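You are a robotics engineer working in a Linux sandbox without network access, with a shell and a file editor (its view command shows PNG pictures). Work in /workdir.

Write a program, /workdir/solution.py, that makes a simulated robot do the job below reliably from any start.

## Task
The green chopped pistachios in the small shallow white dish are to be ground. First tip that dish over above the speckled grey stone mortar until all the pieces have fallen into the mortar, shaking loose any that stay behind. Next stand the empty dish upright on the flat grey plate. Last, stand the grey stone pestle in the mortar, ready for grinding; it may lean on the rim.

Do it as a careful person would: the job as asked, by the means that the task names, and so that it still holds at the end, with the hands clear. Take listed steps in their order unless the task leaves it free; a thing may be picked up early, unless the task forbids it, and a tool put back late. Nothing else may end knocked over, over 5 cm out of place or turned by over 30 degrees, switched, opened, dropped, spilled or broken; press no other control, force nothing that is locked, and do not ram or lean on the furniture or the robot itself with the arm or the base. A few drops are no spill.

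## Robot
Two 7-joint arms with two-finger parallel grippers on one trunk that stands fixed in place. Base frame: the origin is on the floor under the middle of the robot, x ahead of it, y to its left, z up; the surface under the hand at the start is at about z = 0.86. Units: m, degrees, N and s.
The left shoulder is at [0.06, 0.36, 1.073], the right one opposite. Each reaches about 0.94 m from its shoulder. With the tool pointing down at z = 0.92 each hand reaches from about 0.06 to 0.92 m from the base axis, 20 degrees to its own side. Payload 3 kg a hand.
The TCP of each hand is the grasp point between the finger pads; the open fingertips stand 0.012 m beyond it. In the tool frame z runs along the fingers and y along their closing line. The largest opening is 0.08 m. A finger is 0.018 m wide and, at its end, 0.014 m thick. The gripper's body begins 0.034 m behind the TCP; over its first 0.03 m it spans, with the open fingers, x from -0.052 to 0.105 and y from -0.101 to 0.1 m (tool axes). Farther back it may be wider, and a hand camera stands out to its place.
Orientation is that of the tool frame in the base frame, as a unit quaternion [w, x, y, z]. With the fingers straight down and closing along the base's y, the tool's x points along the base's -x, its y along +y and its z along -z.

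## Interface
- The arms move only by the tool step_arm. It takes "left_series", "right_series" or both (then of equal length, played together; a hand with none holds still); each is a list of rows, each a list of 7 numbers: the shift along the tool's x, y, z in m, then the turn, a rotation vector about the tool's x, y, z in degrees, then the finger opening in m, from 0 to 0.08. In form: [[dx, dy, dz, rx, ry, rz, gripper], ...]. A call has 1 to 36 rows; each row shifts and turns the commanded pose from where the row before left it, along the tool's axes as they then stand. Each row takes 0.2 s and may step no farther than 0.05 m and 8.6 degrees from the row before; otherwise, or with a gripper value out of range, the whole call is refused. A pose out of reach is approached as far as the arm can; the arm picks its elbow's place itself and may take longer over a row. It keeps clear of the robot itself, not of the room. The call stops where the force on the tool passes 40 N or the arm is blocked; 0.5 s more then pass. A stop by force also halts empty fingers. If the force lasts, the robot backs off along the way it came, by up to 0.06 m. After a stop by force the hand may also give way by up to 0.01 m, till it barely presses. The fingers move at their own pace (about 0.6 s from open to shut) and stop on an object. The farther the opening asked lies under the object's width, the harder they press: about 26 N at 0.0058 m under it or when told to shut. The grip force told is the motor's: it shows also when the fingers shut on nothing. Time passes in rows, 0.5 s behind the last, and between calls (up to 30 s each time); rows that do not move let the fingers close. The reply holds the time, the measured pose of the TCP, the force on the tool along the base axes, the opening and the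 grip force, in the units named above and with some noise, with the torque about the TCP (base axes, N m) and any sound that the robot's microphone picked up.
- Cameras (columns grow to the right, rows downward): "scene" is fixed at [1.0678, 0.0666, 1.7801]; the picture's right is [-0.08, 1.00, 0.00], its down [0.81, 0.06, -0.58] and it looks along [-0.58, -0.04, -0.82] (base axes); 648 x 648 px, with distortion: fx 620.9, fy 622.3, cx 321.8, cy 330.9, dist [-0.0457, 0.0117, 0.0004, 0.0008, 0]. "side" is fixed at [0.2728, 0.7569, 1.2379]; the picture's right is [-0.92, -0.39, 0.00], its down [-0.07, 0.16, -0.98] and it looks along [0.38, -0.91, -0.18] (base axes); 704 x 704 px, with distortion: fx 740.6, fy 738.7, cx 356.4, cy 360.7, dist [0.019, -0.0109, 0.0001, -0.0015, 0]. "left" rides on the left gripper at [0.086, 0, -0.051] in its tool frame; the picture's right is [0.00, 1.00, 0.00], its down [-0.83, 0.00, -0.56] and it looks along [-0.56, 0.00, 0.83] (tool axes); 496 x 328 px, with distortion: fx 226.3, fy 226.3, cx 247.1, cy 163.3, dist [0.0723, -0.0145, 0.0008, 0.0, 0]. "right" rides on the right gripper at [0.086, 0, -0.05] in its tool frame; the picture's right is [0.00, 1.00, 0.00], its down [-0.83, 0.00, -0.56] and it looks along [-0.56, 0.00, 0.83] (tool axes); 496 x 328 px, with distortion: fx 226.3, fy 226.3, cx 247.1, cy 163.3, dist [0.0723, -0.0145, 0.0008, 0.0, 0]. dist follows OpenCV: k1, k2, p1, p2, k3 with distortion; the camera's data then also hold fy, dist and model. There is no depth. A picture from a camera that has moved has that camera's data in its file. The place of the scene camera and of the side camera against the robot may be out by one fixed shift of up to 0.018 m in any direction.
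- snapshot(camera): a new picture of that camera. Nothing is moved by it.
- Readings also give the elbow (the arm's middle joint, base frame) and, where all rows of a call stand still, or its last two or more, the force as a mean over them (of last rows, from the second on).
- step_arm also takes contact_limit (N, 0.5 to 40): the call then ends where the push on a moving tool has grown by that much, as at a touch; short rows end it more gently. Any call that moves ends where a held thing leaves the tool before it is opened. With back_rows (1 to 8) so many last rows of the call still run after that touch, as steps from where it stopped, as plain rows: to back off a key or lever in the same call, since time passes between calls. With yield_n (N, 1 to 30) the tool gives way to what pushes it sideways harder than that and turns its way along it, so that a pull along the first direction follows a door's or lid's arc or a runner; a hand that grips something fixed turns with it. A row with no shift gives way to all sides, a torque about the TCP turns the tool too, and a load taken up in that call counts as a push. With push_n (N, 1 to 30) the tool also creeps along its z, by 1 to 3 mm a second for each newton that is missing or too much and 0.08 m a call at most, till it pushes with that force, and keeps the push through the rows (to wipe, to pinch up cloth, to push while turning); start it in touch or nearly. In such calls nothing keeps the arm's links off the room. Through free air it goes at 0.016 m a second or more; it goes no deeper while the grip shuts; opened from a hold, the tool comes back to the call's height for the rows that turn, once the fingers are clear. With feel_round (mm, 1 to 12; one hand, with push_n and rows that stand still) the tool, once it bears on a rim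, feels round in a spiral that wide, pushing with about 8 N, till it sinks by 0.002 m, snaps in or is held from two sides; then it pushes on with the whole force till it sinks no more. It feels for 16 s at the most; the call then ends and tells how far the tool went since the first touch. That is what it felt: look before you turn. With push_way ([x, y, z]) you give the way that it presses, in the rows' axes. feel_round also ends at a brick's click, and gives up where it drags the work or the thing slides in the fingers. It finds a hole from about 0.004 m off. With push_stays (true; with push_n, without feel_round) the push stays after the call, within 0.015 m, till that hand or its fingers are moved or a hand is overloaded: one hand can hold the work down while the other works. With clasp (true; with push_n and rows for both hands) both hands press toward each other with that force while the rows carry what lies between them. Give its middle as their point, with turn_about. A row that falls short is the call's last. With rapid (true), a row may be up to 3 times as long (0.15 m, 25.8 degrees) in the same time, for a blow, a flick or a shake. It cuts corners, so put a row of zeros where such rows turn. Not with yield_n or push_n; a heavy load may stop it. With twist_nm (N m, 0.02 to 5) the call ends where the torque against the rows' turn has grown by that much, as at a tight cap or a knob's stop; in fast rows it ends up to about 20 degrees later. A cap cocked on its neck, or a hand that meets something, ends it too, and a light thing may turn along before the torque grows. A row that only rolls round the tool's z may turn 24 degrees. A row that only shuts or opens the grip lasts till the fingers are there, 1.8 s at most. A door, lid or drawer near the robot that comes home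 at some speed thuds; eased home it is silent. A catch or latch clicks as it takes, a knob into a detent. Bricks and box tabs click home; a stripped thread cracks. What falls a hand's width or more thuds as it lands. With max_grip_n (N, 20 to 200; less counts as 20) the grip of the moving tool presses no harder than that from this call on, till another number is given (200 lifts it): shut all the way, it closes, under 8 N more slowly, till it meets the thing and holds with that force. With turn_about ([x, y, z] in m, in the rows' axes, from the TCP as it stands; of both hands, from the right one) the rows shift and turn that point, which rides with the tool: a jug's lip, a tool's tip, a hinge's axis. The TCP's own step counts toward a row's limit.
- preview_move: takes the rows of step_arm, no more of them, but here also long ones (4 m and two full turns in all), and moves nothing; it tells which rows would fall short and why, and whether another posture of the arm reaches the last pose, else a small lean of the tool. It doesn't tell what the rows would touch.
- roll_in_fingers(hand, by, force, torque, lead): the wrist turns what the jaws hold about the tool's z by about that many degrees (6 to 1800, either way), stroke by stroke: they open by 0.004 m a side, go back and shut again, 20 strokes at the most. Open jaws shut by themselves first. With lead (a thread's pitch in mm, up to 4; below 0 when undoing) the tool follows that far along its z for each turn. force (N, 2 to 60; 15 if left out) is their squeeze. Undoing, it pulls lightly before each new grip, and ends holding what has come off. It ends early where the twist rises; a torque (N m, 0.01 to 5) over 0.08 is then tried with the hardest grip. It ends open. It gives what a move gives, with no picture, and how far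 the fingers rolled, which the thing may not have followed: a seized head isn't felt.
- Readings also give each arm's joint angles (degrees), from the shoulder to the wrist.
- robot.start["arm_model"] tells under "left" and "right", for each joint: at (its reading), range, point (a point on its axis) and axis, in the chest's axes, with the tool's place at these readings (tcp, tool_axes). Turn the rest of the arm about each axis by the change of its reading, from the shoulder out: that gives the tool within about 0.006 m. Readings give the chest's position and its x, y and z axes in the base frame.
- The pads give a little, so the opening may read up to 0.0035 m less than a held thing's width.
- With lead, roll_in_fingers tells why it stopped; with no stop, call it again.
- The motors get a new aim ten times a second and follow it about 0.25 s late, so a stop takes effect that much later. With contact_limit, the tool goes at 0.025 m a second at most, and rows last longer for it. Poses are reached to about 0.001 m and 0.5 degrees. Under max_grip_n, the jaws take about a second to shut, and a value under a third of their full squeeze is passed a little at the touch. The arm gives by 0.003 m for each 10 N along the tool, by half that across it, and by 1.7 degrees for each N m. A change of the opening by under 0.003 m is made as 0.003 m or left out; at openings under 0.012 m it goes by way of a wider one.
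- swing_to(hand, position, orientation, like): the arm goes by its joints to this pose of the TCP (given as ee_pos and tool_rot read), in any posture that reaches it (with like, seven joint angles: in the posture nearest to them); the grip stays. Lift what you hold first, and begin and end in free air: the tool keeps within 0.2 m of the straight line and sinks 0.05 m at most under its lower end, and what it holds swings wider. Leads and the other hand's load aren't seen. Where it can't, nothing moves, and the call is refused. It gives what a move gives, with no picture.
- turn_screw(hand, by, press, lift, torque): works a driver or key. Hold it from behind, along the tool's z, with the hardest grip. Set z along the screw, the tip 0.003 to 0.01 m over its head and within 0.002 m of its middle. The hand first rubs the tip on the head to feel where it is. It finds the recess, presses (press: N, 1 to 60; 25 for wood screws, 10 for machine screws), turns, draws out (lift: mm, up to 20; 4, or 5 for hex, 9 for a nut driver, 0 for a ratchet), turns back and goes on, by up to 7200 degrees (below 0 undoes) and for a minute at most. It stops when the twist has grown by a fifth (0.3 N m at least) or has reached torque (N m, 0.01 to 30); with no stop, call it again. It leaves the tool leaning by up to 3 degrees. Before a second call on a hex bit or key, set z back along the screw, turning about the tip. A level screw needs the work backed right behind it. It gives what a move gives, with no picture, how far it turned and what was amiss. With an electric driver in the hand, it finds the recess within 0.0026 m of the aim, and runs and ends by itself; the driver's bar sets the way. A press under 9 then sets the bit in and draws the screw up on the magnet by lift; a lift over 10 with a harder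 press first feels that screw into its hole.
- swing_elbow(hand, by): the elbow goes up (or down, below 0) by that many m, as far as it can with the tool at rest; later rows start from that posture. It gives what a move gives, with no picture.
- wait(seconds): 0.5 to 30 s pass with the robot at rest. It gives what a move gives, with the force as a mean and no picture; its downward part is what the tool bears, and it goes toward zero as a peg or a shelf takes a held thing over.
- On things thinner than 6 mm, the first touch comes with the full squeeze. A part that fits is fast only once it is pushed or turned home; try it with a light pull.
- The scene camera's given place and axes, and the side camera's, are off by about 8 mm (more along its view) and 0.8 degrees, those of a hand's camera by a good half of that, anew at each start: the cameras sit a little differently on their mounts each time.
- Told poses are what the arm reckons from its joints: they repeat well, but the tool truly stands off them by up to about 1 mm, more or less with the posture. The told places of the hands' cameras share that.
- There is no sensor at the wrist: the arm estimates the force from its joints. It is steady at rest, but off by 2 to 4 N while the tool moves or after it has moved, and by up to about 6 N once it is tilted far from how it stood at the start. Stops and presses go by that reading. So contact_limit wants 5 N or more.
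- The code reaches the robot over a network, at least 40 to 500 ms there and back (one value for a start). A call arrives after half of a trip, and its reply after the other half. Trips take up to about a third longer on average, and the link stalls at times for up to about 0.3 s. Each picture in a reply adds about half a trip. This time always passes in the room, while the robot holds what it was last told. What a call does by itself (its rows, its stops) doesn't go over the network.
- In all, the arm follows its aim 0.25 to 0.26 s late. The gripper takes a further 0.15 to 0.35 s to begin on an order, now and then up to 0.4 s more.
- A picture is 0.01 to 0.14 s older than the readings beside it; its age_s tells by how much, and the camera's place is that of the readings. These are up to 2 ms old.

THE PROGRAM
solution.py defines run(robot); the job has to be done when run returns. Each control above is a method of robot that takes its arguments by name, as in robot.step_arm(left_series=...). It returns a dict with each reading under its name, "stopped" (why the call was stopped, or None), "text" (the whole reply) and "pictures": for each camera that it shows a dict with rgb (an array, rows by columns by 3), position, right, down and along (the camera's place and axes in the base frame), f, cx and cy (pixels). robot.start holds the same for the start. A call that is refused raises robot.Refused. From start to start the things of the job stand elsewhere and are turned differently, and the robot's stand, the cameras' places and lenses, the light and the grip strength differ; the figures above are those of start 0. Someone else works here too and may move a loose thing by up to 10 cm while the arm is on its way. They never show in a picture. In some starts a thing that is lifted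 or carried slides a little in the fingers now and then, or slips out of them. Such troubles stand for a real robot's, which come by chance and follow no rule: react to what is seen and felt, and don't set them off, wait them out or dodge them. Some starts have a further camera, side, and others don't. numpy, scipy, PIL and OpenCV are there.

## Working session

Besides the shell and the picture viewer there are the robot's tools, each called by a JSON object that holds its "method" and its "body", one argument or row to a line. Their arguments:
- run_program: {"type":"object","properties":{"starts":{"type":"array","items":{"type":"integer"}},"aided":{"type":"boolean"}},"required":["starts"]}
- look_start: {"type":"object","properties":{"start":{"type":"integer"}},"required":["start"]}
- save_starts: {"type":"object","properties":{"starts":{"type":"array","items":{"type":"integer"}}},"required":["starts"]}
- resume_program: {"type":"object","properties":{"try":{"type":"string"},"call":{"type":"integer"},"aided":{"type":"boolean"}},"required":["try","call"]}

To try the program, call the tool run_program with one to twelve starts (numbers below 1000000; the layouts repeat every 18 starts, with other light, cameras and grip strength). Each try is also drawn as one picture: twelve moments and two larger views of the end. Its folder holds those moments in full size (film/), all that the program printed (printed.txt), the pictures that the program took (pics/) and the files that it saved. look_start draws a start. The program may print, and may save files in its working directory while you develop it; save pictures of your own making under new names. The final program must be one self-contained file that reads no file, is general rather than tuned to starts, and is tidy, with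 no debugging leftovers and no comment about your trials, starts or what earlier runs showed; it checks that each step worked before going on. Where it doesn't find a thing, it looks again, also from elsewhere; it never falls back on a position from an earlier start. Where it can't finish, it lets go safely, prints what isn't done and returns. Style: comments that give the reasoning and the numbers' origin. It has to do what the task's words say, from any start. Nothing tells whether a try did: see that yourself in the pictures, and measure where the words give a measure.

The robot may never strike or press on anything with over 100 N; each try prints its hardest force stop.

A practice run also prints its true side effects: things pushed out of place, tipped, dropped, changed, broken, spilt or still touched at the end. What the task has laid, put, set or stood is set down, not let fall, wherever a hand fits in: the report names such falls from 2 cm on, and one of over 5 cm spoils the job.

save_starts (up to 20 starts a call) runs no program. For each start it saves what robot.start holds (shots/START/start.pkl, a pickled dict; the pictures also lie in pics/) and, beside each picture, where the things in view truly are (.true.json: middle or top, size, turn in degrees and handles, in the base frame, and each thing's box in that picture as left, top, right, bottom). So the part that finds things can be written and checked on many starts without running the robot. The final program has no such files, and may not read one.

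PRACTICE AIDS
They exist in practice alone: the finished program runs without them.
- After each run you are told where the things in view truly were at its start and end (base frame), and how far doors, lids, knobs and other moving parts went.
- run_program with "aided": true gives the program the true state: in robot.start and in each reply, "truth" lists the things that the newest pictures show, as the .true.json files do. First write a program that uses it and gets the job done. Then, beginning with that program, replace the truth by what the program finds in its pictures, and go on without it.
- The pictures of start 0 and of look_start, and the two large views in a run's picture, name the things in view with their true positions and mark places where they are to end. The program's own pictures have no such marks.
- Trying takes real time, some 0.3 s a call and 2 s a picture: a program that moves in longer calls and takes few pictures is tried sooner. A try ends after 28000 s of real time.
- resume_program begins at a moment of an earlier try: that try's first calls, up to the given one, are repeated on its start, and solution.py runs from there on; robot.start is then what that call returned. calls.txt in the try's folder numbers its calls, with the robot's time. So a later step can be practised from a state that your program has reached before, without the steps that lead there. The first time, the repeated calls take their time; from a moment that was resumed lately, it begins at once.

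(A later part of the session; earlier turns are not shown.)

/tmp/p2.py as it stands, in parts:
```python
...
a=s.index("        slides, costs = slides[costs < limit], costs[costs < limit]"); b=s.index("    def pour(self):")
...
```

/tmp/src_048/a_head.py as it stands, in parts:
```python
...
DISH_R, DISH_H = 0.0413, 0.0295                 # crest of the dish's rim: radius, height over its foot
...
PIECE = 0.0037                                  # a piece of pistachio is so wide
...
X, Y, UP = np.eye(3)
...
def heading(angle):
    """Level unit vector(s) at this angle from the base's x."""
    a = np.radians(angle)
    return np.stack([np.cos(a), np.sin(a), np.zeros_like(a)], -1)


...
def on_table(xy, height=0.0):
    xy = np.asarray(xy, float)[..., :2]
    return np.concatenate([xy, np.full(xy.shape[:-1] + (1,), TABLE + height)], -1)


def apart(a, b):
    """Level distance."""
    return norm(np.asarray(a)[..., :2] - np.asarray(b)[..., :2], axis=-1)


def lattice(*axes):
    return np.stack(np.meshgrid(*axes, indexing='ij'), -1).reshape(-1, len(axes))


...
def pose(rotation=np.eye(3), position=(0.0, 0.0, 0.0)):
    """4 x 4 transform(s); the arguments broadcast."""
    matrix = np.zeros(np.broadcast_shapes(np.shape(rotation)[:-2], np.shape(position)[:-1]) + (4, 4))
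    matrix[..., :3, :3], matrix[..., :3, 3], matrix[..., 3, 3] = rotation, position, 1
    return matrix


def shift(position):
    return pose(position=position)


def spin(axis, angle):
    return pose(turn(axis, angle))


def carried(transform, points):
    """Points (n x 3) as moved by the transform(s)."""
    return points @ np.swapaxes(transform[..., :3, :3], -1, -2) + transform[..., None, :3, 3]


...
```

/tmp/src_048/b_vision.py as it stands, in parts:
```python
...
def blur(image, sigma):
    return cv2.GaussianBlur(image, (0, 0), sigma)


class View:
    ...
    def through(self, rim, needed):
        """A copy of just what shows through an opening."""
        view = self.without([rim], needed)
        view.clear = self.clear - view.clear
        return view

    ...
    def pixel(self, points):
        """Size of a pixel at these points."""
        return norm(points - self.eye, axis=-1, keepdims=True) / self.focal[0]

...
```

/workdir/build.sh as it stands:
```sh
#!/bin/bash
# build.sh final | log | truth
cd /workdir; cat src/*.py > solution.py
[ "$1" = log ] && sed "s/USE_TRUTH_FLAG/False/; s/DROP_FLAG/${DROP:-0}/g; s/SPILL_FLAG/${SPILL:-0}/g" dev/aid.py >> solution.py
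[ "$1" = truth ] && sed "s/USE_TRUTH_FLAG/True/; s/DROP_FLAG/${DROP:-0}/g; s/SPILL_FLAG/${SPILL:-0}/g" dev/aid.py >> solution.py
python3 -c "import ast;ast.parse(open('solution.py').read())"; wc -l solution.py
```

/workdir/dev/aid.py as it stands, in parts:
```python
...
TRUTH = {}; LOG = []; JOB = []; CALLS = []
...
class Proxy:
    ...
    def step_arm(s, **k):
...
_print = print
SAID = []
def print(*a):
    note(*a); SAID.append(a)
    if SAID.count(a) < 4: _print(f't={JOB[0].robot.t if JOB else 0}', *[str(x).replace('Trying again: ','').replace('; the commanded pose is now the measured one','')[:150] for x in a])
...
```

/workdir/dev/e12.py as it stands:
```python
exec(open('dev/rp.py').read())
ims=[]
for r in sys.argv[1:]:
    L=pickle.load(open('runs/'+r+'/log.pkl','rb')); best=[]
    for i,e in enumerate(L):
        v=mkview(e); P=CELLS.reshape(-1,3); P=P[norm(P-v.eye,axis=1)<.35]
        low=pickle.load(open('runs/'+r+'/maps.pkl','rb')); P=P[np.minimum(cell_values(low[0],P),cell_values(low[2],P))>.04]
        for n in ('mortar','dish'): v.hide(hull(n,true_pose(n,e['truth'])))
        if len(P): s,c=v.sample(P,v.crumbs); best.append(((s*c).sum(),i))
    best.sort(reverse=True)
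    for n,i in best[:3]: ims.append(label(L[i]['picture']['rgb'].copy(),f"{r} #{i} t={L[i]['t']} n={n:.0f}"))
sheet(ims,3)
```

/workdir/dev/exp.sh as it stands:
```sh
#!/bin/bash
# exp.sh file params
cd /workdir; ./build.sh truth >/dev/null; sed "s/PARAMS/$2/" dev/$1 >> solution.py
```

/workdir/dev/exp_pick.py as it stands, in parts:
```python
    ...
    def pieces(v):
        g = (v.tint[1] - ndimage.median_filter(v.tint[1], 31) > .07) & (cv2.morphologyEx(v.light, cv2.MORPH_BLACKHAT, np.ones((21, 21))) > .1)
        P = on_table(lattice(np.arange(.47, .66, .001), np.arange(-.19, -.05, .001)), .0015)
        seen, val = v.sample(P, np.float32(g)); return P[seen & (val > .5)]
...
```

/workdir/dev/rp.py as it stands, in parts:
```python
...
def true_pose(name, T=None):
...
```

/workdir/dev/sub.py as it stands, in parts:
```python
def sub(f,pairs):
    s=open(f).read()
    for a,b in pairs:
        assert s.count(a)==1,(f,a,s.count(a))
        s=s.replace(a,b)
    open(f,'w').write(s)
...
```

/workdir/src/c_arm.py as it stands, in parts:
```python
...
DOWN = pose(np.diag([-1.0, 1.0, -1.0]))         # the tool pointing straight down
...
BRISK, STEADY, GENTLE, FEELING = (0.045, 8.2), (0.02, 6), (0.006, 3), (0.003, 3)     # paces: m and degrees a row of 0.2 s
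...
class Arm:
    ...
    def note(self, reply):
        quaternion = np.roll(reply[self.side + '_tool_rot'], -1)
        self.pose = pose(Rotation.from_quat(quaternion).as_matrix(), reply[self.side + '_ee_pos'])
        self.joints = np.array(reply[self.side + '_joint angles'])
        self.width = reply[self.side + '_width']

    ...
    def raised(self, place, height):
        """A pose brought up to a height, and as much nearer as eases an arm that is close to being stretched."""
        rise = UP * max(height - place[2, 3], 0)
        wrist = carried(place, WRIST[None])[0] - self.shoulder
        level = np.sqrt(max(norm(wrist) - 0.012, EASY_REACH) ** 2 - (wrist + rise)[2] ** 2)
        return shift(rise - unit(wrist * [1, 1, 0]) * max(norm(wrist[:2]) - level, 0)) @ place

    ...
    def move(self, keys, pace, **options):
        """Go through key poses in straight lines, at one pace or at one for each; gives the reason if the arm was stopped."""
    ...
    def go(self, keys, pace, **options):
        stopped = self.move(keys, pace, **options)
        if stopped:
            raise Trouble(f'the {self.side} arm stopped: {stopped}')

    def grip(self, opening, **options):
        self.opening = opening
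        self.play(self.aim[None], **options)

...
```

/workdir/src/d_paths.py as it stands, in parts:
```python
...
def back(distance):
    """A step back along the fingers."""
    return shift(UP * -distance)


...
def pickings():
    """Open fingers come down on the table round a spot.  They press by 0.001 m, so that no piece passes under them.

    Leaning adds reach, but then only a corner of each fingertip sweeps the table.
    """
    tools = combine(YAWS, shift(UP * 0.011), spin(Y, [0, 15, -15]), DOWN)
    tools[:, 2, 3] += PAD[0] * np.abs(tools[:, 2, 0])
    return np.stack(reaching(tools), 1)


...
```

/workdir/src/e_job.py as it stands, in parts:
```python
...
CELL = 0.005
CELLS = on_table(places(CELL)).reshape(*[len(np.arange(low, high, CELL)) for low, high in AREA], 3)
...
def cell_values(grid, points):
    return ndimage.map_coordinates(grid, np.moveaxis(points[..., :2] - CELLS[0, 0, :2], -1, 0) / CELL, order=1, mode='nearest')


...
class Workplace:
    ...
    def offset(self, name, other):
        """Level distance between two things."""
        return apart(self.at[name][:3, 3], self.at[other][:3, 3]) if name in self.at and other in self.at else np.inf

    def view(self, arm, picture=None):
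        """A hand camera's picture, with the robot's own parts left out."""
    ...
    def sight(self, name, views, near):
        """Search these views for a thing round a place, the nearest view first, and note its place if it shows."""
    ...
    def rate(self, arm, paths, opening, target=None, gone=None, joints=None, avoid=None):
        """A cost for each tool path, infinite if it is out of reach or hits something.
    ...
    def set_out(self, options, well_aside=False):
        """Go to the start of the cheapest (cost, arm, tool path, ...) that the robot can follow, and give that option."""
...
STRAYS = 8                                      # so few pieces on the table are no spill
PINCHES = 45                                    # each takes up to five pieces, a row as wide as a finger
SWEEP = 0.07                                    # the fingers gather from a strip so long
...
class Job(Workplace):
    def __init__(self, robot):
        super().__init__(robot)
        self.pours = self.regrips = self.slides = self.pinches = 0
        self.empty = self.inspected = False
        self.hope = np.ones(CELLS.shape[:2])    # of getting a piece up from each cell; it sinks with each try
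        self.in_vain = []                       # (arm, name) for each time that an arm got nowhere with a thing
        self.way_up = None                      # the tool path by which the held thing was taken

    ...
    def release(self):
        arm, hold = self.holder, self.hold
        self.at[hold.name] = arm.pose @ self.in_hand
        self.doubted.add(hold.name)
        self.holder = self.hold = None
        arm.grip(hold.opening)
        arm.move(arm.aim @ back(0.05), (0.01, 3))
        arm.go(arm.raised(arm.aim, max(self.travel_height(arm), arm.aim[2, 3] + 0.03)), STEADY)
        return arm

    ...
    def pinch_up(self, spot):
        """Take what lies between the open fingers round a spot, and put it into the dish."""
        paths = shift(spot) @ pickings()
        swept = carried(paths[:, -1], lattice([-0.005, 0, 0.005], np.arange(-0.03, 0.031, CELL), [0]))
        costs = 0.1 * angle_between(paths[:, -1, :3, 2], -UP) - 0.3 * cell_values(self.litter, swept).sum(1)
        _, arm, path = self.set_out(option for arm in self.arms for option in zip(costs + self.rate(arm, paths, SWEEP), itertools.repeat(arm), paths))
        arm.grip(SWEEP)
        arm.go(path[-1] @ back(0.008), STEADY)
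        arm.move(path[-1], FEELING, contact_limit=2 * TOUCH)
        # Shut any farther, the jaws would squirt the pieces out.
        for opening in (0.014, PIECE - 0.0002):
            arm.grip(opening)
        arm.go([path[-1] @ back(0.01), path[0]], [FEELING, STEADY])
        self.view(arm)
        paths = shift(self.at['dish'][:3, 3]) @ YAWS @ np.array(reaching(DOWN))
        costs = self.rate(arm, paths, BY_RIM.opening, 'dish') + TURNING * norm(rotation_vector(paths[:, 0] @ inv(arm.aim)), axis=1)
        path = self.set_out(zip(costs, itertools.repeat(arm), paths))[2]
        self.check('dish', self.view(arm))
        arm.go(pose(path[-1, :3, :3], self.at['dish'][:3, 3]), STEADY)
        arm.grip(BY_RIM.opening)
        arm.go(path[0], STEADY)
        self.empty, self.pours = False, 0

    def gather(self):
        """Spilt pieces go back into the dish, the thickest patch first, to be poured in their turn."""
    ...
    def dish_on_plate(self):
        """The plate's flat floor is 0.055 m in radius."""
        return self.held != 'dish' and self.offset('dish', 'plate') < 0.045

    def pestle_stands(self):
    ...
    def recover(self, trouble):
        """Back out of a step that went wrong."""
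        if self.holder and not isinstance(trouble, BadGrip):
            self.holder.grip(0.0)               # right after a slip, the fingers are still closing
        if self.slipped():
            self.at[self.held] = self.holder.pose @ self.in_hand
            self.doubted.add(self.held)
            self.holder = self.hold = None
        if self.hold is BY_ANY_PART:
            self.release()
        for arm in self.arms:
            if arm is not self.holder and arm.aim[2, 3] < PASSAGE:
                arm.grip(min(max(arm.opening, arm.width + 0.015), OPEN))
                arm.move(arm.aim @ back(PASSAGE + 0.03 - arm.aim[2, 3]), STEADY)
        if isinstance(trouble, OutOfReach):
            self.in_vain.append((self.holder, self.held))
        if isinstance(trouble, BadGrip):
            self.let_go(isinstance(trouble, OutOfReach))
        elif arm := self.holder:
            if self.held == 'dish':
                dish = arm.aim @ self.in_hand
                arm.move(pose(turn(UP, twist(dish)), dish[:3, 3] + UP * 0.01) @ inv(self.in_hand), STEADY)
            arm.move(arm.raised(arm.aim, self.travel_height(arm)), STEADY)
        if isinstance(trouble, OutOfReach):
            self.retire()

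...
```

View /workdir/pics/a.png

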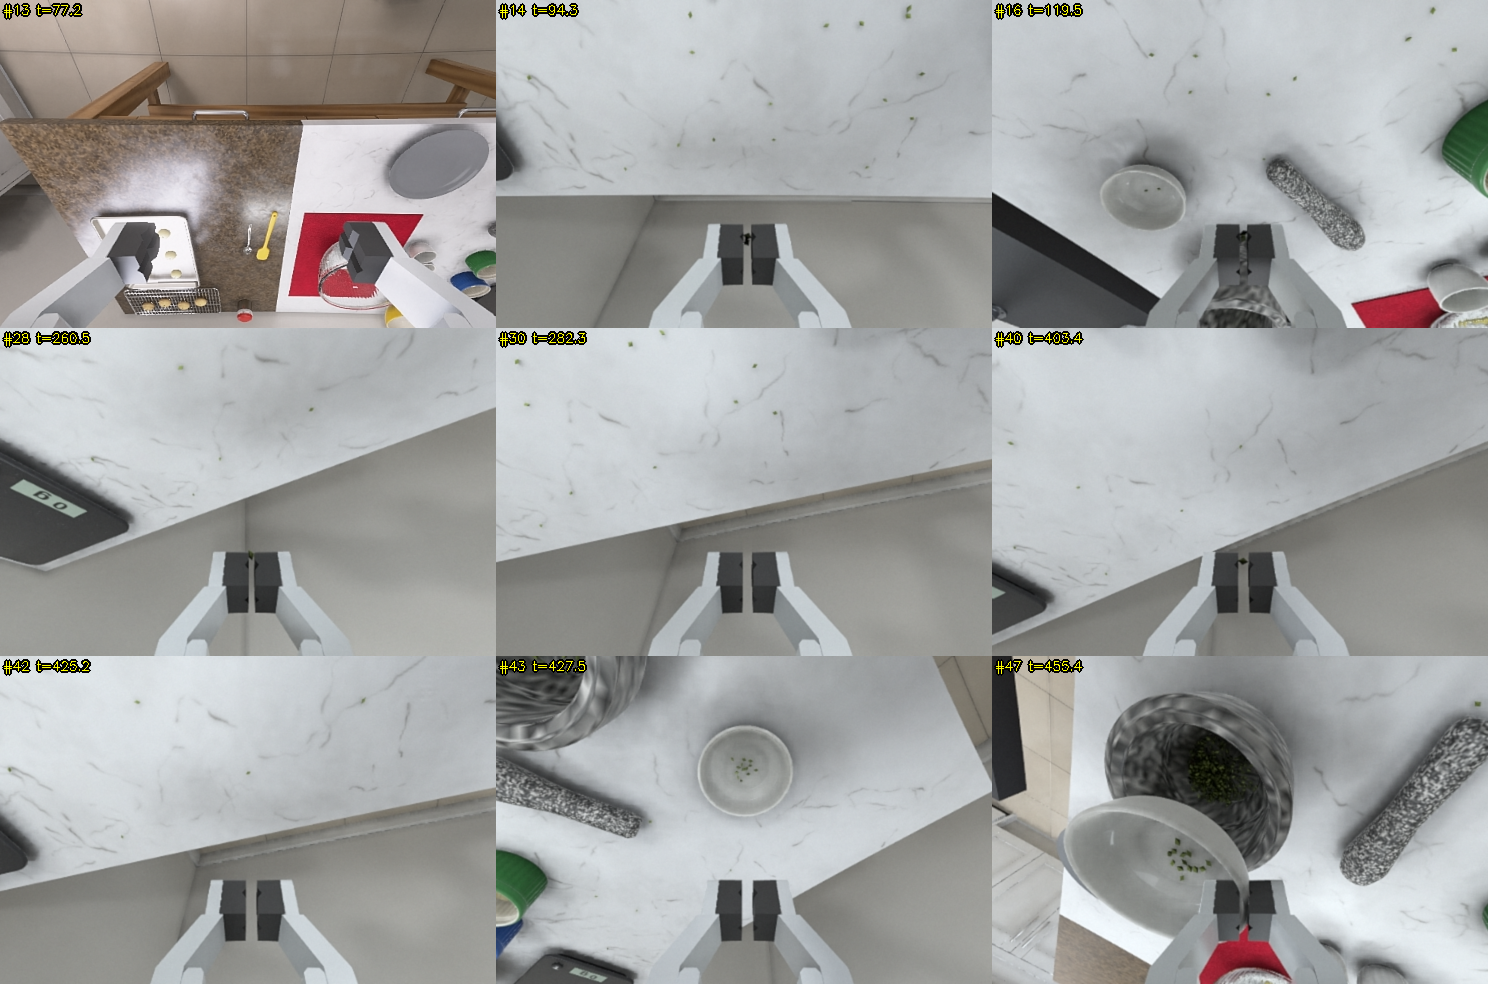

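```bash
cd /workdir; SPILL=11 ./build.sh log
```

```text
1762 solution.py
```

{"method": "run_program", "body": {
  "starts": [114,115],
  "aided": true
}}

```text
start 114: the program ran to its end; ended at 1697 s after 912 calls; force stops 16, the hardest at 40 N; side effects: pistachio dish was dropped, not set down; picture: runs/050_start114/film.png
truly, at the start (base frame, m): dish of chopped pistachios middle [0.819, 0.074, 0.875], turned -20.0 degrees; mortar middle [0.638, 0.018, 0.905], turned 175.0 degrees; side plate middle [0.605, -0.3, 0.87], turned -173.0 degrees; pestle middle [0.876, 0.247, 0.879], turned -159.0 degrees; mortar top [0.638, 0.018, 0.884], turned 175.0 degrees
truly, at the end (base frame, m): dish of chopped pistachios middle [0.607, -0.3, 0.881], turned -48.0 degrees; mortar middle [0.637, 0.016, 0.905], turned 177.0 degrees; side plate middle [0.605, -0.3, 0.87], turned -173.0 degrees; pestle middle [0.655, 0.046, 0.956], turned -120.0 degrees; mortar top [0.637, 0.016, 0.884], turned 177.0 degrees
truly, parts that move: utensil drawer slides from 0 (shut) to 340 (open) mm: 0 at the start, 0 to 0 on the way, 0 at the end; kitchen scale tare button slides from 0 (shut) to 2 (open) mm: -0 at the start, -0 to -0 on the way, -0 at the end
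t=38.5 test drop.
t=61.0 the dish has shifted in the fingers.
t=101.2 the dish has shifted in the fingers.
t=105.8 the left arm stopped: stopped in row 12 (left hand): the held thing left the tool.
t=123.1 the dish has shifted in the fingers.
t=1553.5 the right arm stopped: stopped in row 5 (right hand): the held thing left the tool.
t=1692.9 Not done: some pistachios lie on the table.
pinches 32 litter 71.1
pestle lean 22 radial 35

start 115: the program ran to its end; ended at 1589 s after 883 calls; force stops 26, the hardest at 40 N; side effects: none; picture: runs/050_start115/film.png
truly, at the start (base frame, m): dish of chopped pistachios middle [0.764, 0.158, 0.875], turned 7.0 degrees; mortar middle [0.6, 0.083, 0.905], turned 178.0 degrees; side plate middle [0.593, -0.269, 0.87], turned 72.0 degrees; pestle middle [0.859, 0.324, 0.879], turned 24.0 degrees; mortar top [0.6, 0.083, 0.884], turned 178.0 degrees
truly, at the end (base frame, m): dish of chopped pistachios middle [0.594, -0.269, 0.881], turned -68.0 degrees; mortar middle [0.6, 0.083, 0.905], turned 178.0 degrees; side plate middle [0.593, -0.269, 0.87], turned 72.0 degrees; pestle middle [0.622, 0.09, 0.94], turned -147.0 degrees; mortar top [0.6, 0.083, 0.884], turned 178.0 degrees
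truly, parts that move: kitchen scale tare button slides from 0 (shut) to 2 (open) mm: -0 at the start, -0 to -0 on the way, -0 at the end; utensil drawer slides from 0 (shut) to 340 (open) mm: 0 at the start, 0 to 0 on the way, 0 at the end
t=33.5 test drop.
t=131.0 the dish is no longer where it was.
t=1192.7 the right arm stopped: it fell short.
t=1526.9 the pestle is no longer where it was.
t=1583.1 Not done: some pistachios lie on the table.
pinches 45 litter 53.9
pestle lean 50 radial 23
```

```bash
cd /workdir; export OMP_NUM_THREADS=1; for r in 114 115; do grep "^pinch [0-9]" runs/050_start$r/trace.txt | awk '{printf "%s ", $(NF-2)}'; echo; grep -c "^pinch \[" runs/050_start$r/trace.txt; grep "at 40 N" runs/050_start$r/trace.txt | awk '{print $3,$8}' | cut -c1-50 | tr '\n' ';'; echo; done; python3 dev/e12.py 050_start114 050_start115
```

```text
129.6 123.2 116.5 112.1 88.3 118.5 119.6 115.4 109.3 105.6 103.7 98.2 94.1 96.4 106.3 105.0 100.0 95.7 86.9 87.2 86.5 81.4 73.7 76.8 50.4 73.6 73.1 68.5 74.1 71.0 61.9 69.6 
37
grip<pinch_up<pinch_up<gather w=0.0258;grip<pinch_up<pinch_up<gather w=0.0143;pinch_up<pinch_up<gather w=0.0702;grip<pinch_up<pinch_up<gather w=0.0466;grip<pinch_up<pinch_up<gather w=0.0504;grip<pinch_up<pinch_up<gather w=0.0199;grip<pinch_up<pinch_up<gather w=0.0137;grip<pinch_up<pinch_up<gather w=0.0145;grip<pinch_up<pinch_up<gather w=0.0029;grip<pinch_up<pinch_up<gather w=0.0151;grip<pinch_up<pinch_up<gather w=0.0256;grip<pinch_up<pinch_up<gather w=0.0078;grip<pinch_up<pinch_up<gather w=0.0601;grip<pinch_up<pinch_up<gather w=0.0165;grip<pinch_up<pinch_up<gather w=0.0053;grip<pinch_up<pinch_up<gather w=0.0464;
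213.7 210.3 195.5 188.0 195.4 179.7 180.2 179.6 152.2 149.4 144.0 129.9 134.6 132.7 125.1 107.4 129.4 136.2 131.8 137.3 134.7 140.1 111.6 120.0 125.6 119.6 117.5 114.3 115.1 110.0 104.7 97.2 79.5 81.3 70.7 73.5 70.7 72.9 67.3 67.0 66.8 61.0 49.4 62.5 61.3 
7
grip<pinch_up<pinch_up<gather w=0.0179;grip<pinch_up<pinch_up<gather w=0.0134;grip<pinch_up<pinch_up<gather w=0.0263;grip<pinch_up<pinch_up<gather w=0.0235;grip<pinch_up<pinch_up<gather w=0.0084;grip<pinch_up<pinch_up<gather w=0.0176;grip<pinch_up<pinch_up<gather w=0.0409;grip<pinch_up<pinch_up<gather w=0.0339;grip<pinch_up<pinch_up<gather w=0.0137;grip<pinch_up<pinch_up<gather w=0.0297;grip<pinch_up<pinch_up<gather w=0.0627;grip<pinch_up<pinch_up<gather w=0.0549;grip<pinch_up<pinch_up<gather w=0.0143;grip<pinch_up<pinch_up<gather w=0.0493;grip<pinch_up<pinch_up<gather w=0.014;grip<pinch_up<pinch_up<gather w=0.014;grip<pinch_up<pinch_up<gather w=0.0498;grip<pinch_up<pinch_up<gather w=0.0143;grip<pinch_up<pinch_up<gather w=0.0479;grip<pinch_up<pinch_up<gather w=0.014;grip<pinch_up<pinch_up<gather w=0.014;grip<pinch_up<pinch_up<gather w=0.028;grip<pinch_up<pinch_up<gather w=0.014;grip<pinch_up<pinch_up<gather w=0.0302;pinch_up<pinch_up<gather w=0.07;grip<pinch_up<pinch_up<gather w=0.0134;
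```

View /workdir/pics/a.png

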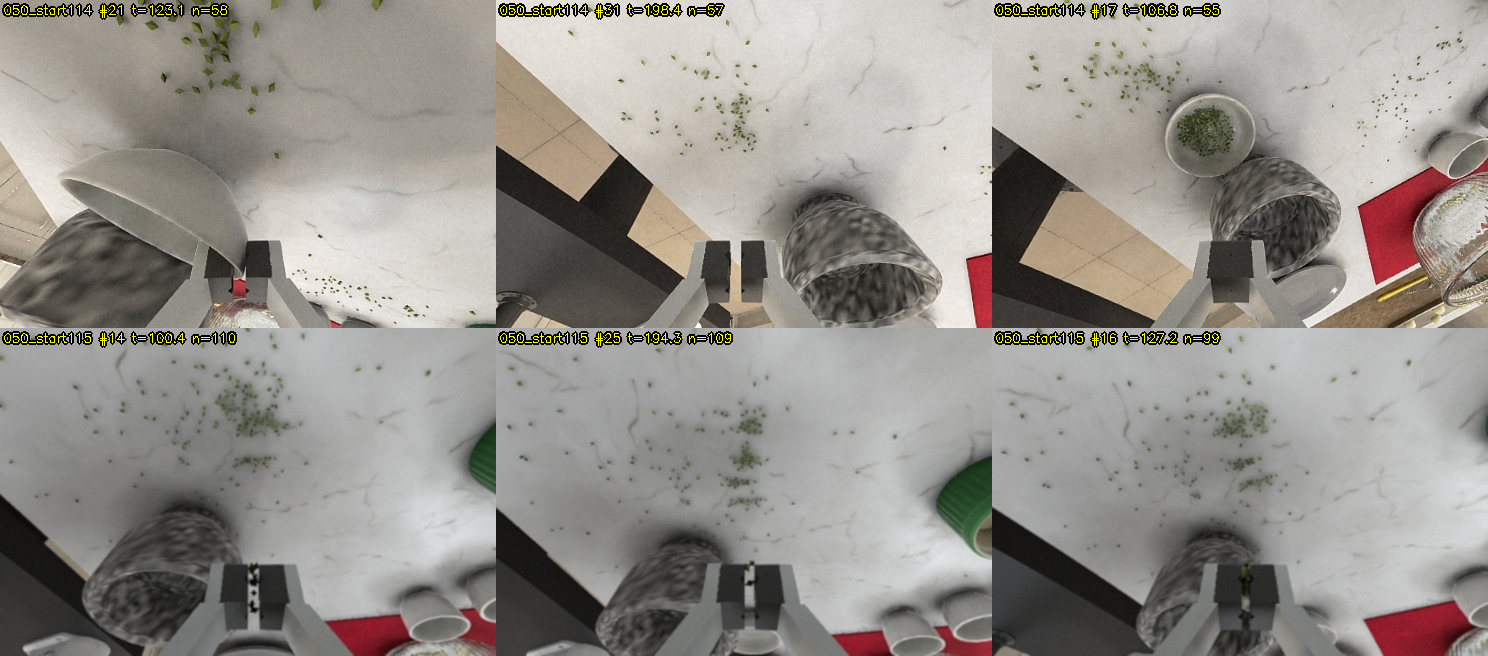

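```bash
cd /workdir; grep -B2 -A2 "at 40 N" runs/050_start115/trace.txt | sed 's/ q=\[[^]]*\]//; s/<pinch_up<gather//; s/stopped in row/STOP/' | cut -c1-125 | head -42; grep -m1 "at 40 N" runs/050_start115/trace.txt | cut -c150-400; grep -n "gather\|pinch_up" runs/050_start115/trace.txt | head -3 | cut -c1-80; grep -n "^[0-9]* 8[0-9]\.[0-9] s" runs/050_start115/calls.txt
```

```text
t=92.9 l pinch_up n=7 p=[0.6939, 0.17, 0.8793] w=0.0706 G=0.1 F=[0.1, 0.1, 2.2]   
t=94.4 l pinch_up n=3 p=[0.6947, 0.1703, 0.8722] w=0.0706 G=0.3 F=[-0.8, 0.3, 3.5]   
t=96.0 l grip<pinch_up n=1 p=[0.6947, 0.1703, 0.8723] w=0.0179 G=1.7 F=[-0.7, 0.2, 0.6]  STOP 1 (left hand): the force on the
t=97.5 l grip<pinch_up n=1 p=[0.6948, 0.1702, 0.8722] w=0.0042 G=0.1 F=[-0.5, 0.1, 0.2]   
t=100.4 l pinch_up n=10 p=[0.6947, 0.1702, 1.0063] w=0.0042 G=0.0 F=[-1.6, 0.7, 1.7]   
--
t=119.8 l pinch_up n=7 p=[0.6999, 0.1945, 0.8796] w=0.07 G=0.1 F=[0.0, -1.1, 0.8]   
t=121.3 l pinch_up n=3 p=[0.7002, 0.1941, 0.8725] w=0.07 G=0.4 F=[-0.2, -0.5, 3.9]   
t=122.8 l grip<pinch_up n=1 p=[0.6993, 0.1948, 0.8721] w=0.0134 G=0.1 F=[-0.8, 0.5, 2.5]  STOP 1 (left hand): the force on th
t=124.3 l grip<pinch_up n=1 p=[0.6995, 0.1947, 0.8721] w=0.0031 G=0.5 F=[0.2, 0.3, 1.6]   
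t=127.2 l pinch_up n=10 p=[0.7003, 0.1954, 1.0062] w=0.0031 G=0.1 F=[0.7, 0.0, 0.1]   
--
t=186.7 l pinch_up n=7 p=[0.7091, 0.2156, 0.879] w=0.0697 G=0.0 F=[-1.4, -0.1, 1.7]   
t=188.2 l pinch_up n=3 p=[0.7094, 0.2157, 0.8721] w=0.0697 G=0.2 F=[-1.8, 1.2, 6.2]   
t=189.7 l grip<pinch_up n=1 p=[0.7093, 0.2156, 0.8722] w=0.0263 G=1.6 F=[0.3, 0.1, 2.5]  STOP 1 (left hand): the force on the
t=191.4 l grip<pinch_up n=1 p=[0.7094, 0.2157, 0.8722] w=0.0039 G=0.3 F=[0.2, 0.4, 1.7]   
t=194.3 l pinch_up n=10 p=[0.7096, 0.2152, 1.0058] w=0.0039 G=0.1 F=[0.3, -0.5, 0.3]   
--
t=212.8 l pinch_up n=7 p=[0.7151, 0.2299, 0.88] w=0.07 G=0.0 F=[-0.1, -0.7, 1.7]   
t=214.3 l pinch_up n=3 p=[0.7152, 0.2304, 0.8723] w=0.07 G=0.0 F=[-1.7, -0.4, 3.2]   
t=215.8 l grip<pinch_up n=1 p=[0.7157, 0.2305, 0.8723] w=0.0235 G=0.1 F=[-1.0, 0.7, 1.9]  STOP 1 (left hand): the force on th
t=217.2 l grip<pinch_up n=1 p=[0.7156, 0.2307, 0.8723] w=0.0031 G=0.1 F=[-0.6, 1.3, 0.6]   
t=220.1 l pinch_up n=10 p=[0.7145, 0.2304, 1.0053] w=0.0031 G=0.2 F=[0.7, 0.7, 1.4]   
--
t=242.0 l pinch_up n=3 p=[0.6956, 0.155, 0.8741] w=0.0703 G=0.0 F=[0.1, -0.4, 2.9]   
t=243.5 l grip<pinch_up n=1 p=[0.6952, 0.1556, 0.8742] w=0.0137 G=0.1 F=[-0.1, 1.8, 4.2]   
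t=244.8 l grip<pinch_up n=1 p=[0.6952, 0.1553, 0.8743] w=0.0084 G=0.1 F=[-0.8, 0.1, 1.8]  STOP 1 (left hand): the force on th
t=247.7 l pinch_up n=10 p=[0.7281, 0.1649, 1.004] w=0.0031 G=0.0 F=[-0.4, -0.2, 0.4]   
t=251.2 l set_out<pinch_up n=7 p=[0.642, -0.0777, 1.0252] w=0.0031 G=0.1 F=[-0.5, 1.7, 0.9]   
--
t=402.0 l pinch_up n=7 p=[0.6991, 0.2446, 0.8787] w=0.0703 G=0.0 F=[-1.3, -0.4, 0.0]   
t=403.5 l pinch_up n=3 p=[0.6992, 0.2447, 0.8724] w=0.0703 G=0.0 F=[-1.2, -0.1, 4.2]   
t=405.0 l grip<pinch_up n=1 p=[0.6996, 0.2446, 0.8725] w=0.0176 G=0.0 F=[-1.1, -0.4, 0.8]  STOP 1 (left hand): the force on t
t=406.5 l grip<pinch_up n=1 p=[0.6997, 0.2447, 0.8724] w=0.0031 G=0.1 F=[0.4, -0.3, 0.2]   
t=409.4 l pinch_up n=10 p=[0.7006, 0.2454, 1.0056] w=0.0031 G=0.2 F=[1.0, -0.4, 0.0]   
--
t=427.6 l pinch_up n=7 p=[0.7261, 0.2034, 0.8797] w=0.07 G=0.1 F=[-0.9, 0.5, 0.1]   
t=429.1 l pinch_up n=3 p=[0.7247, 0.2057, 0.8723] w=0.07 G=0.1 F=[0.4, 0.3, 4.6]   
t=430.6 l grip<pinch_up n=1 p=[0.7251, 0.2066, 0.8733] w=0.0409 G=1.8 F=[0.1, 0.8, 0.4]  STOP 1 (left hand): the force on the
t=432.1 l grip<pinch_up n=1 p=[0.7258, 0.207, 0.8721] w=0.0036 G=0.1 F=[-0.5, 1.4, 0.5]   
t=434.8 l pinch_up n=9 p=[0.7251, 0.2059, 1.0046] w=0.0036 G=0.0 F=[-0.4, 0.0, -1.0]   
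--
ow 1 (left hand): the force on the tool passed its limit at 40 N (the readings 
44:t=73.9 l set_out<carry<let_go<gather n=34 p=[0.5854, -0.1021, 0.9052] w=0.004
45:t=76.5 l lower<let_go<gather n=7 p=[0.5857, -0.1037, 0.8896] w=0.0042 G=21.9 
46:t=78.0 l grip<release<let_go<gather n=1 p=[0.5849, -0.1031, 0.8894] w=0.0182 
44:44 81.8 s step_arm
45:45 82.2 s snapshot
46:46 82.8 s snapshot
47:47 83.9 s preview_move
48:48 88.8 s step_arm
```

```bash
cd /workdir; grep "find dish\|find mortar" runs/050_start115/trace.txt | sed -n '8,12p' | cut -c1-100; cat > dev/exp_pick2.py <<'E'


def run(robot):
    TRUTH.clear(); LOG.clear(); CALLS.clear(); JOB.clear(); SAID.clear()
    robot = Proxy(robot); job = Job(robot); a = job.arms[0]
    job.at = {'mortar': shift(on_table((.6, .083))), 'plate': shift(on_table((.593, -.269))), 'pestle': true_pose('pestle') if 'pestle' in TRUTH else shift(on_table((.86, .32)))}
    job.at['dish'] = shift(on_table((.6, -.1), DISH_H)); job.inland = np.ones(CELLS.shape[:2]) * (apart(CELLS, (.73, .2)) < .13); job.tipped = True
    job.sight('dish', [job.view(a)], job.at['dish'][:3, 3])
    a.go([a.raised(a.aim, 1.03), shift((.70, .2, 1.03)) @ DOWN], BRISK); job.view(a); last = 0; R = {}
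    try:
        for k in range(16):
            mode = PARAMS[k % 4]
            spot = CELLS.reshape(-1, 3)[blur(job.litter * job.hope, 1.5).argmax()]; job.hope[apart(CELLS, spot) < .02] *= .5
            paths = (shift(spot) @ pickings())[::3]
            swept = carried(paths[:, -1], lattice([-0.005, 0, 0.005], np.arange(-0.03, 0.031, CELL), [0])); n = cell_values(job.litter, swept).sum(1)
            try: _, _, path, n = job.set_out(zip(job.rate(a, paths, SWEEP) - .3 * n, itertools.repeat(a), paths, n))
            except OutOfReach: continue
            a.grip(SWEEP); low = path[-1] @ back(mode[0]); a.go(low @ back(.008), STEADY); a.move(low, FEELING, contact_limit=14)
            stops = 0; ops = list(np.arange(SWEEP - mode[1], .0139, -mode[1])) + [.014]
            for group in (ops, [mode[2]]):
                rep = robot.step_arm(left_series=[[0] * 6 + [float(o)] for o in group]); a.note(rep); stops += bool(rep['stopped'])
                if rep['stopped']: a.aim = a.pose
            a.opening = mode[2]
            a.go([a.aim @ back(0.01), path[0]], [FEELING, STEADY]); job.view(a)
            over = pose(a.aim[:3, :3], job.at['dish'][:3, 3])
            a.go([a.raised(a.aim, 1.02), a.raised(over, 1.02), over], [BRISK, BRISK, STEADY]); a.grip(.018); a.go(over @ back(.09), BRISK)
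            v = job.view(a); ins = v.through(carried(job.at['dish'], heading(np.arange(0.0, 360, 10)) * .032), 1); area = np.sum(v.crumbs * ins.clear) * (v.pixel(job.at['dish'][:3, 3] - UP * .025)[0] / PIECE) ** 2
            R.setdefault(mode, []).append((round(n), round(area - last, 1), stops)); last = area
    finally:
        for m in R: _print(m, R[m])
E
dev/exp.sh exp_pick2.py "[(0,.056,.0035),(0,.004,.0035),(.002,.056,.0035),(.002,.004,.0028)]"
```

```text
    find dish #7 left q=1.19 err=[-0.6 -3.5  0. ] p=[0.765 0.153 0.89 ] cpu=0.1
    find dish #8 left q=1.50 err=[ 0.4 -2.   0. ] p=[0.766 0.155 0.89 ] cpu=0.1
    find mortar #10 left q=1.26 err=[-0.5 -2.2  0. ] p=[0.6   0.081 0.86 ] cpu=0.3
    find dish #12 left q=2.38 err=[-2.2  0.3  0. ] p=[ 0.554 -0.075  0.89 ] cpu=0.3
    find dish #15 left q=2.45 err=[ 0.1 -2.   0. ] p=[ 0.556 -0.077  0.89 ] cpu=0.3
```

{"method": "resume_program", "body": {
  "try": "050_start115",
  "call": 44,
  "aided": true
}}

```text
start 115: the program ran to its end; ended at 321 s after 133 calls; force stops 5, the hardest at 40 N; side effects: something was spilt; picture: runs/051_start115/film.png
truly, at the start (base frame, m): dish of chopped pistachios middle [0.764, 0.158, 0.875], turned 7.0 degrees; mortar middle [0.6, 0.083, 0.905], turned 178.0 degrees; side plate middle [0.593, -0.269, 0.87], turned 72.0 degrees; pestle middle [0.859, 0.324, 0.879], turned 24.0 degrees; mortar top [0.6, 0.083, 0.884], turned 178.0 degrees
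truly, at the end (base frame, m): dish of chopped pistachios middle [0.641, -0.11, 0.875], turned -143.0 degrees; mortar middle [0.6, 0.084, 0.905], turned 178.0 degrees; side plate middle [0.593, -0.269, 0.87], turned 72.0 degrees; pestle middle [0.859, 0.324, 0.879], turned 24.0 degrees; mortar top [0.6, 0.084, 0.884], turned 178.0 degrees; utensil drawer middle [0.663, -0.04, 0.742], slid to 0.0 (shut 0.0, open 0.34); pinch bowl middle [0.863, -0.111, 0.881], turned -90.0 degrees; fluted ramekin middle [0.937, -0.08, 0.879], turned -90.0 degrees; mixing bowl middle [0.9, -0.3, 0.919], turned -90.0 degrees; ramekin of semolina middle [0.92, 0.11, 0.883], turned -90.0 degrees
truly, parts that move: kitchen scale tare button slides from 0 (shut) to 2 (open) mm: -0 at the start, -0 to -0 on the way, -0 at the end; utensil drawer slides from 0 (shut) to 340 (open) mm: 0 at the start, 0 to 0 on the way, 0 at the end
(0, 0.056, 0.0035) [(26, np.float64(8.6), 1), (15, np.float64(3.1), 0), (12, np.float64(5.1), 1)]
(0, 0.004, 0.0035) [(36, np.float64(7.1), 1), (20, np.float64(0.2), 1), (6, np.float64(3.4), 1)]
(0.002, 0.056, 0.0035) [(28, np.float64(4.7), 0), (34, np.float64(2.4), 0), (9, np.float64(4.2), 0)]
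(0.002, 0.004, 0.0028) [(5, np.float64(1.6), 0)]
```

```bash
cd /workdir; cat > /tmp/ed5.py <<'E'
exec(open('dev/sub.py').read())
sub('src/d_paths.py',[("They press by 0.001 m, so that no piece passes under them.\n","They stay 0.001 m over it: on it, they would jam on thin pieces.\n"),("shift(UP * 0.011), spin(Y, [0, 15","shift(UP * 0.013), spin(Y, [0, 15")])
f='src/e_job.py'
sub(f,[('''        for opening in (0.014, PIECE - 0.0002):
            arm.grip(opening)
''','''        arm.grip(PIECE - 0.0004)
'''),("PINCHES = 45 ","PINCHES = 70 "),
("        return self.held != 'dish' and self.offset('dish', 'plate') < 0.045\n","        return self.held != 'dish' and self.offset('dish', 'plate') < 0.045 and 'dish' not in self.fallen\n"),
('''"""The plate's flat floor is 0.055 m in radius."""''','''"""The plate's flat floor is 0.055 m in radius.  A dish that has merely fallen onto it has not been stood there."""'''),
("            self.doubted.add(self.held)\n            self.holder = self.hold = None\n","            self.doubted.add(self.held)\n            self.fallen.add(self.held)\n            self.holder = self.hold = None\n"),
("        self.doubted.add(hold.name)\n","        self.doubted.add(hold.name)\n        self.fallen.discard(hold.name)\n"),
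("        self.in_vain = []  ","        self.fallen = set()                     # things that slipped out and have not been set down since\n        self.in_vain = []  "),
])
E
python3 /tmp/ed5.py; cat > dev/exp_pick3.py <<'E'


def run(robot):
    global PINCHES
    TRUTH.clear(); LOG.clear(); CALLS.clear(); JOB.clear(); SAID.clear()
    robot = Proxy(robot); job = Job(robot); a = job.arms[0]; PINCHES = PARAMS
    job.at = {'mortar': shift(on_table((.6, .083))), 'plate': shift(on_table((.593, -.269))), 'pestle': shift(on_table((.86, .32)))}
    job.at['dish'] = shift(on_table((.556, -.077), DISH_H)); job.inland = np.ones(CELLS.shape[:2]) * (apart(CELLS, (.73, .2)) < .13); job.tipped = True
    a.go([a.raised(a.aim, 1.03), shift((.70, .2, 1.03)) @ DOWN], BRISK); job.view(a)
    try:
        for k in range(4):
            try: job.gather(); break
            except Trouble as t: print(t); job.recover(t)
    finally:
        pickle.dump(LOG, open('log.pkl', 'wb')); open('trace.txt', 'w').write('\n'.join(CALLS) + '\n')
        _print([c.split()[-3] for c in CALLS if c.startswith('pinch') and 'hoped' in c])
E
dev/exp.sh exp_pick3.py 16
```

```text
(no output)
```

{"method": "resume_program", "body": {
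  "try": "050_start115",
  "call": 44,
  "aided": true
}}

```text
start 115: the program ran to its end; ended at 499 s after 237 calls; force stops 0; side effects: something was spilt; picture: runs/052_start115/film.png
truly, at the start (base frame, m): dish of chopped pistachios middle [0.764, 0.158, 0.875], turned 7.0 degrees; mortar middle [0.6, 0.083, 0.905], turned 178.0 degrees; side plate middle [0.593, -0.269, 0.87], turned 72.0 degrees; pestle middle [0.859, 0.324, 0.879], turned 24.0 degrees; mortar top [0.6, 0.083, 0.884], turned 178.0 degrees
truly, at the end (base frame, m): dish of chopped pistachios middle [0.64, -0.11, 0.875], turned -142.0 degrees; mortar middle [0.6, 0.083, 0.905], turned 178.0 degrees; side plate middle [0.593, -0.269, 0.87], turned 72.0 degrees; pestle middle [0.859, 0.324, 0.879], turned 24.0 degrees; mortar top [0.6, 0.083, 0.884], turned 178.0 degrees; pinch bowl middle [0.863, -0.111, 0.881], turned -90.0 degrees; utensil drawer middle [0.663, -0.04, 0.742], slid to 0.0 (shut 0.0, open 0.34); fluted ramekin middle [0.937, -0.08, 0.879], turned -90.0 degrees; mixing bowl middle [0.9, -0.3, 0.919], turned -90.0 degrees; ramekin of semolina middle [0.92, 0.11, 0.883], turned -90.0 degrees; place mat middle [0.96, -0.316, 0.861], its own corners [[0.72, -0.15, 0.862], [0.72, -0.483, 0.862], [1.2, -0.483, 0.862], [1.2, -0.15, 0.862]], 100% lying open; small bowl middle [1.03, -0.105, 0.888], turned -90.0 degrees
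truly, parts that move: utensil drawer slides from 0 (shut) to 340 (open) mm: 0 at the start, 0 to 0 on the way, 0 at the end; kitchen scale tare button slides from 0 (shut) to 2 (open) mm: -0 at the start, -0 to -0 on the way, -0 at the end
t=127.1 the dish is no longer where it was
['184.2', '175.5', '156.3', '163.2', '150.5', '152.9', '152.7', '145.4', '144.8', '139.4', '145.8', '122.8', '121.2', '115.3', '116.3', '117.8']
```

```bash
cd /workdir; ./build.sh log; rm -rf /tmp/src_053; cp -r src /tmp/src_053
```

```text
1764 solution.py
```

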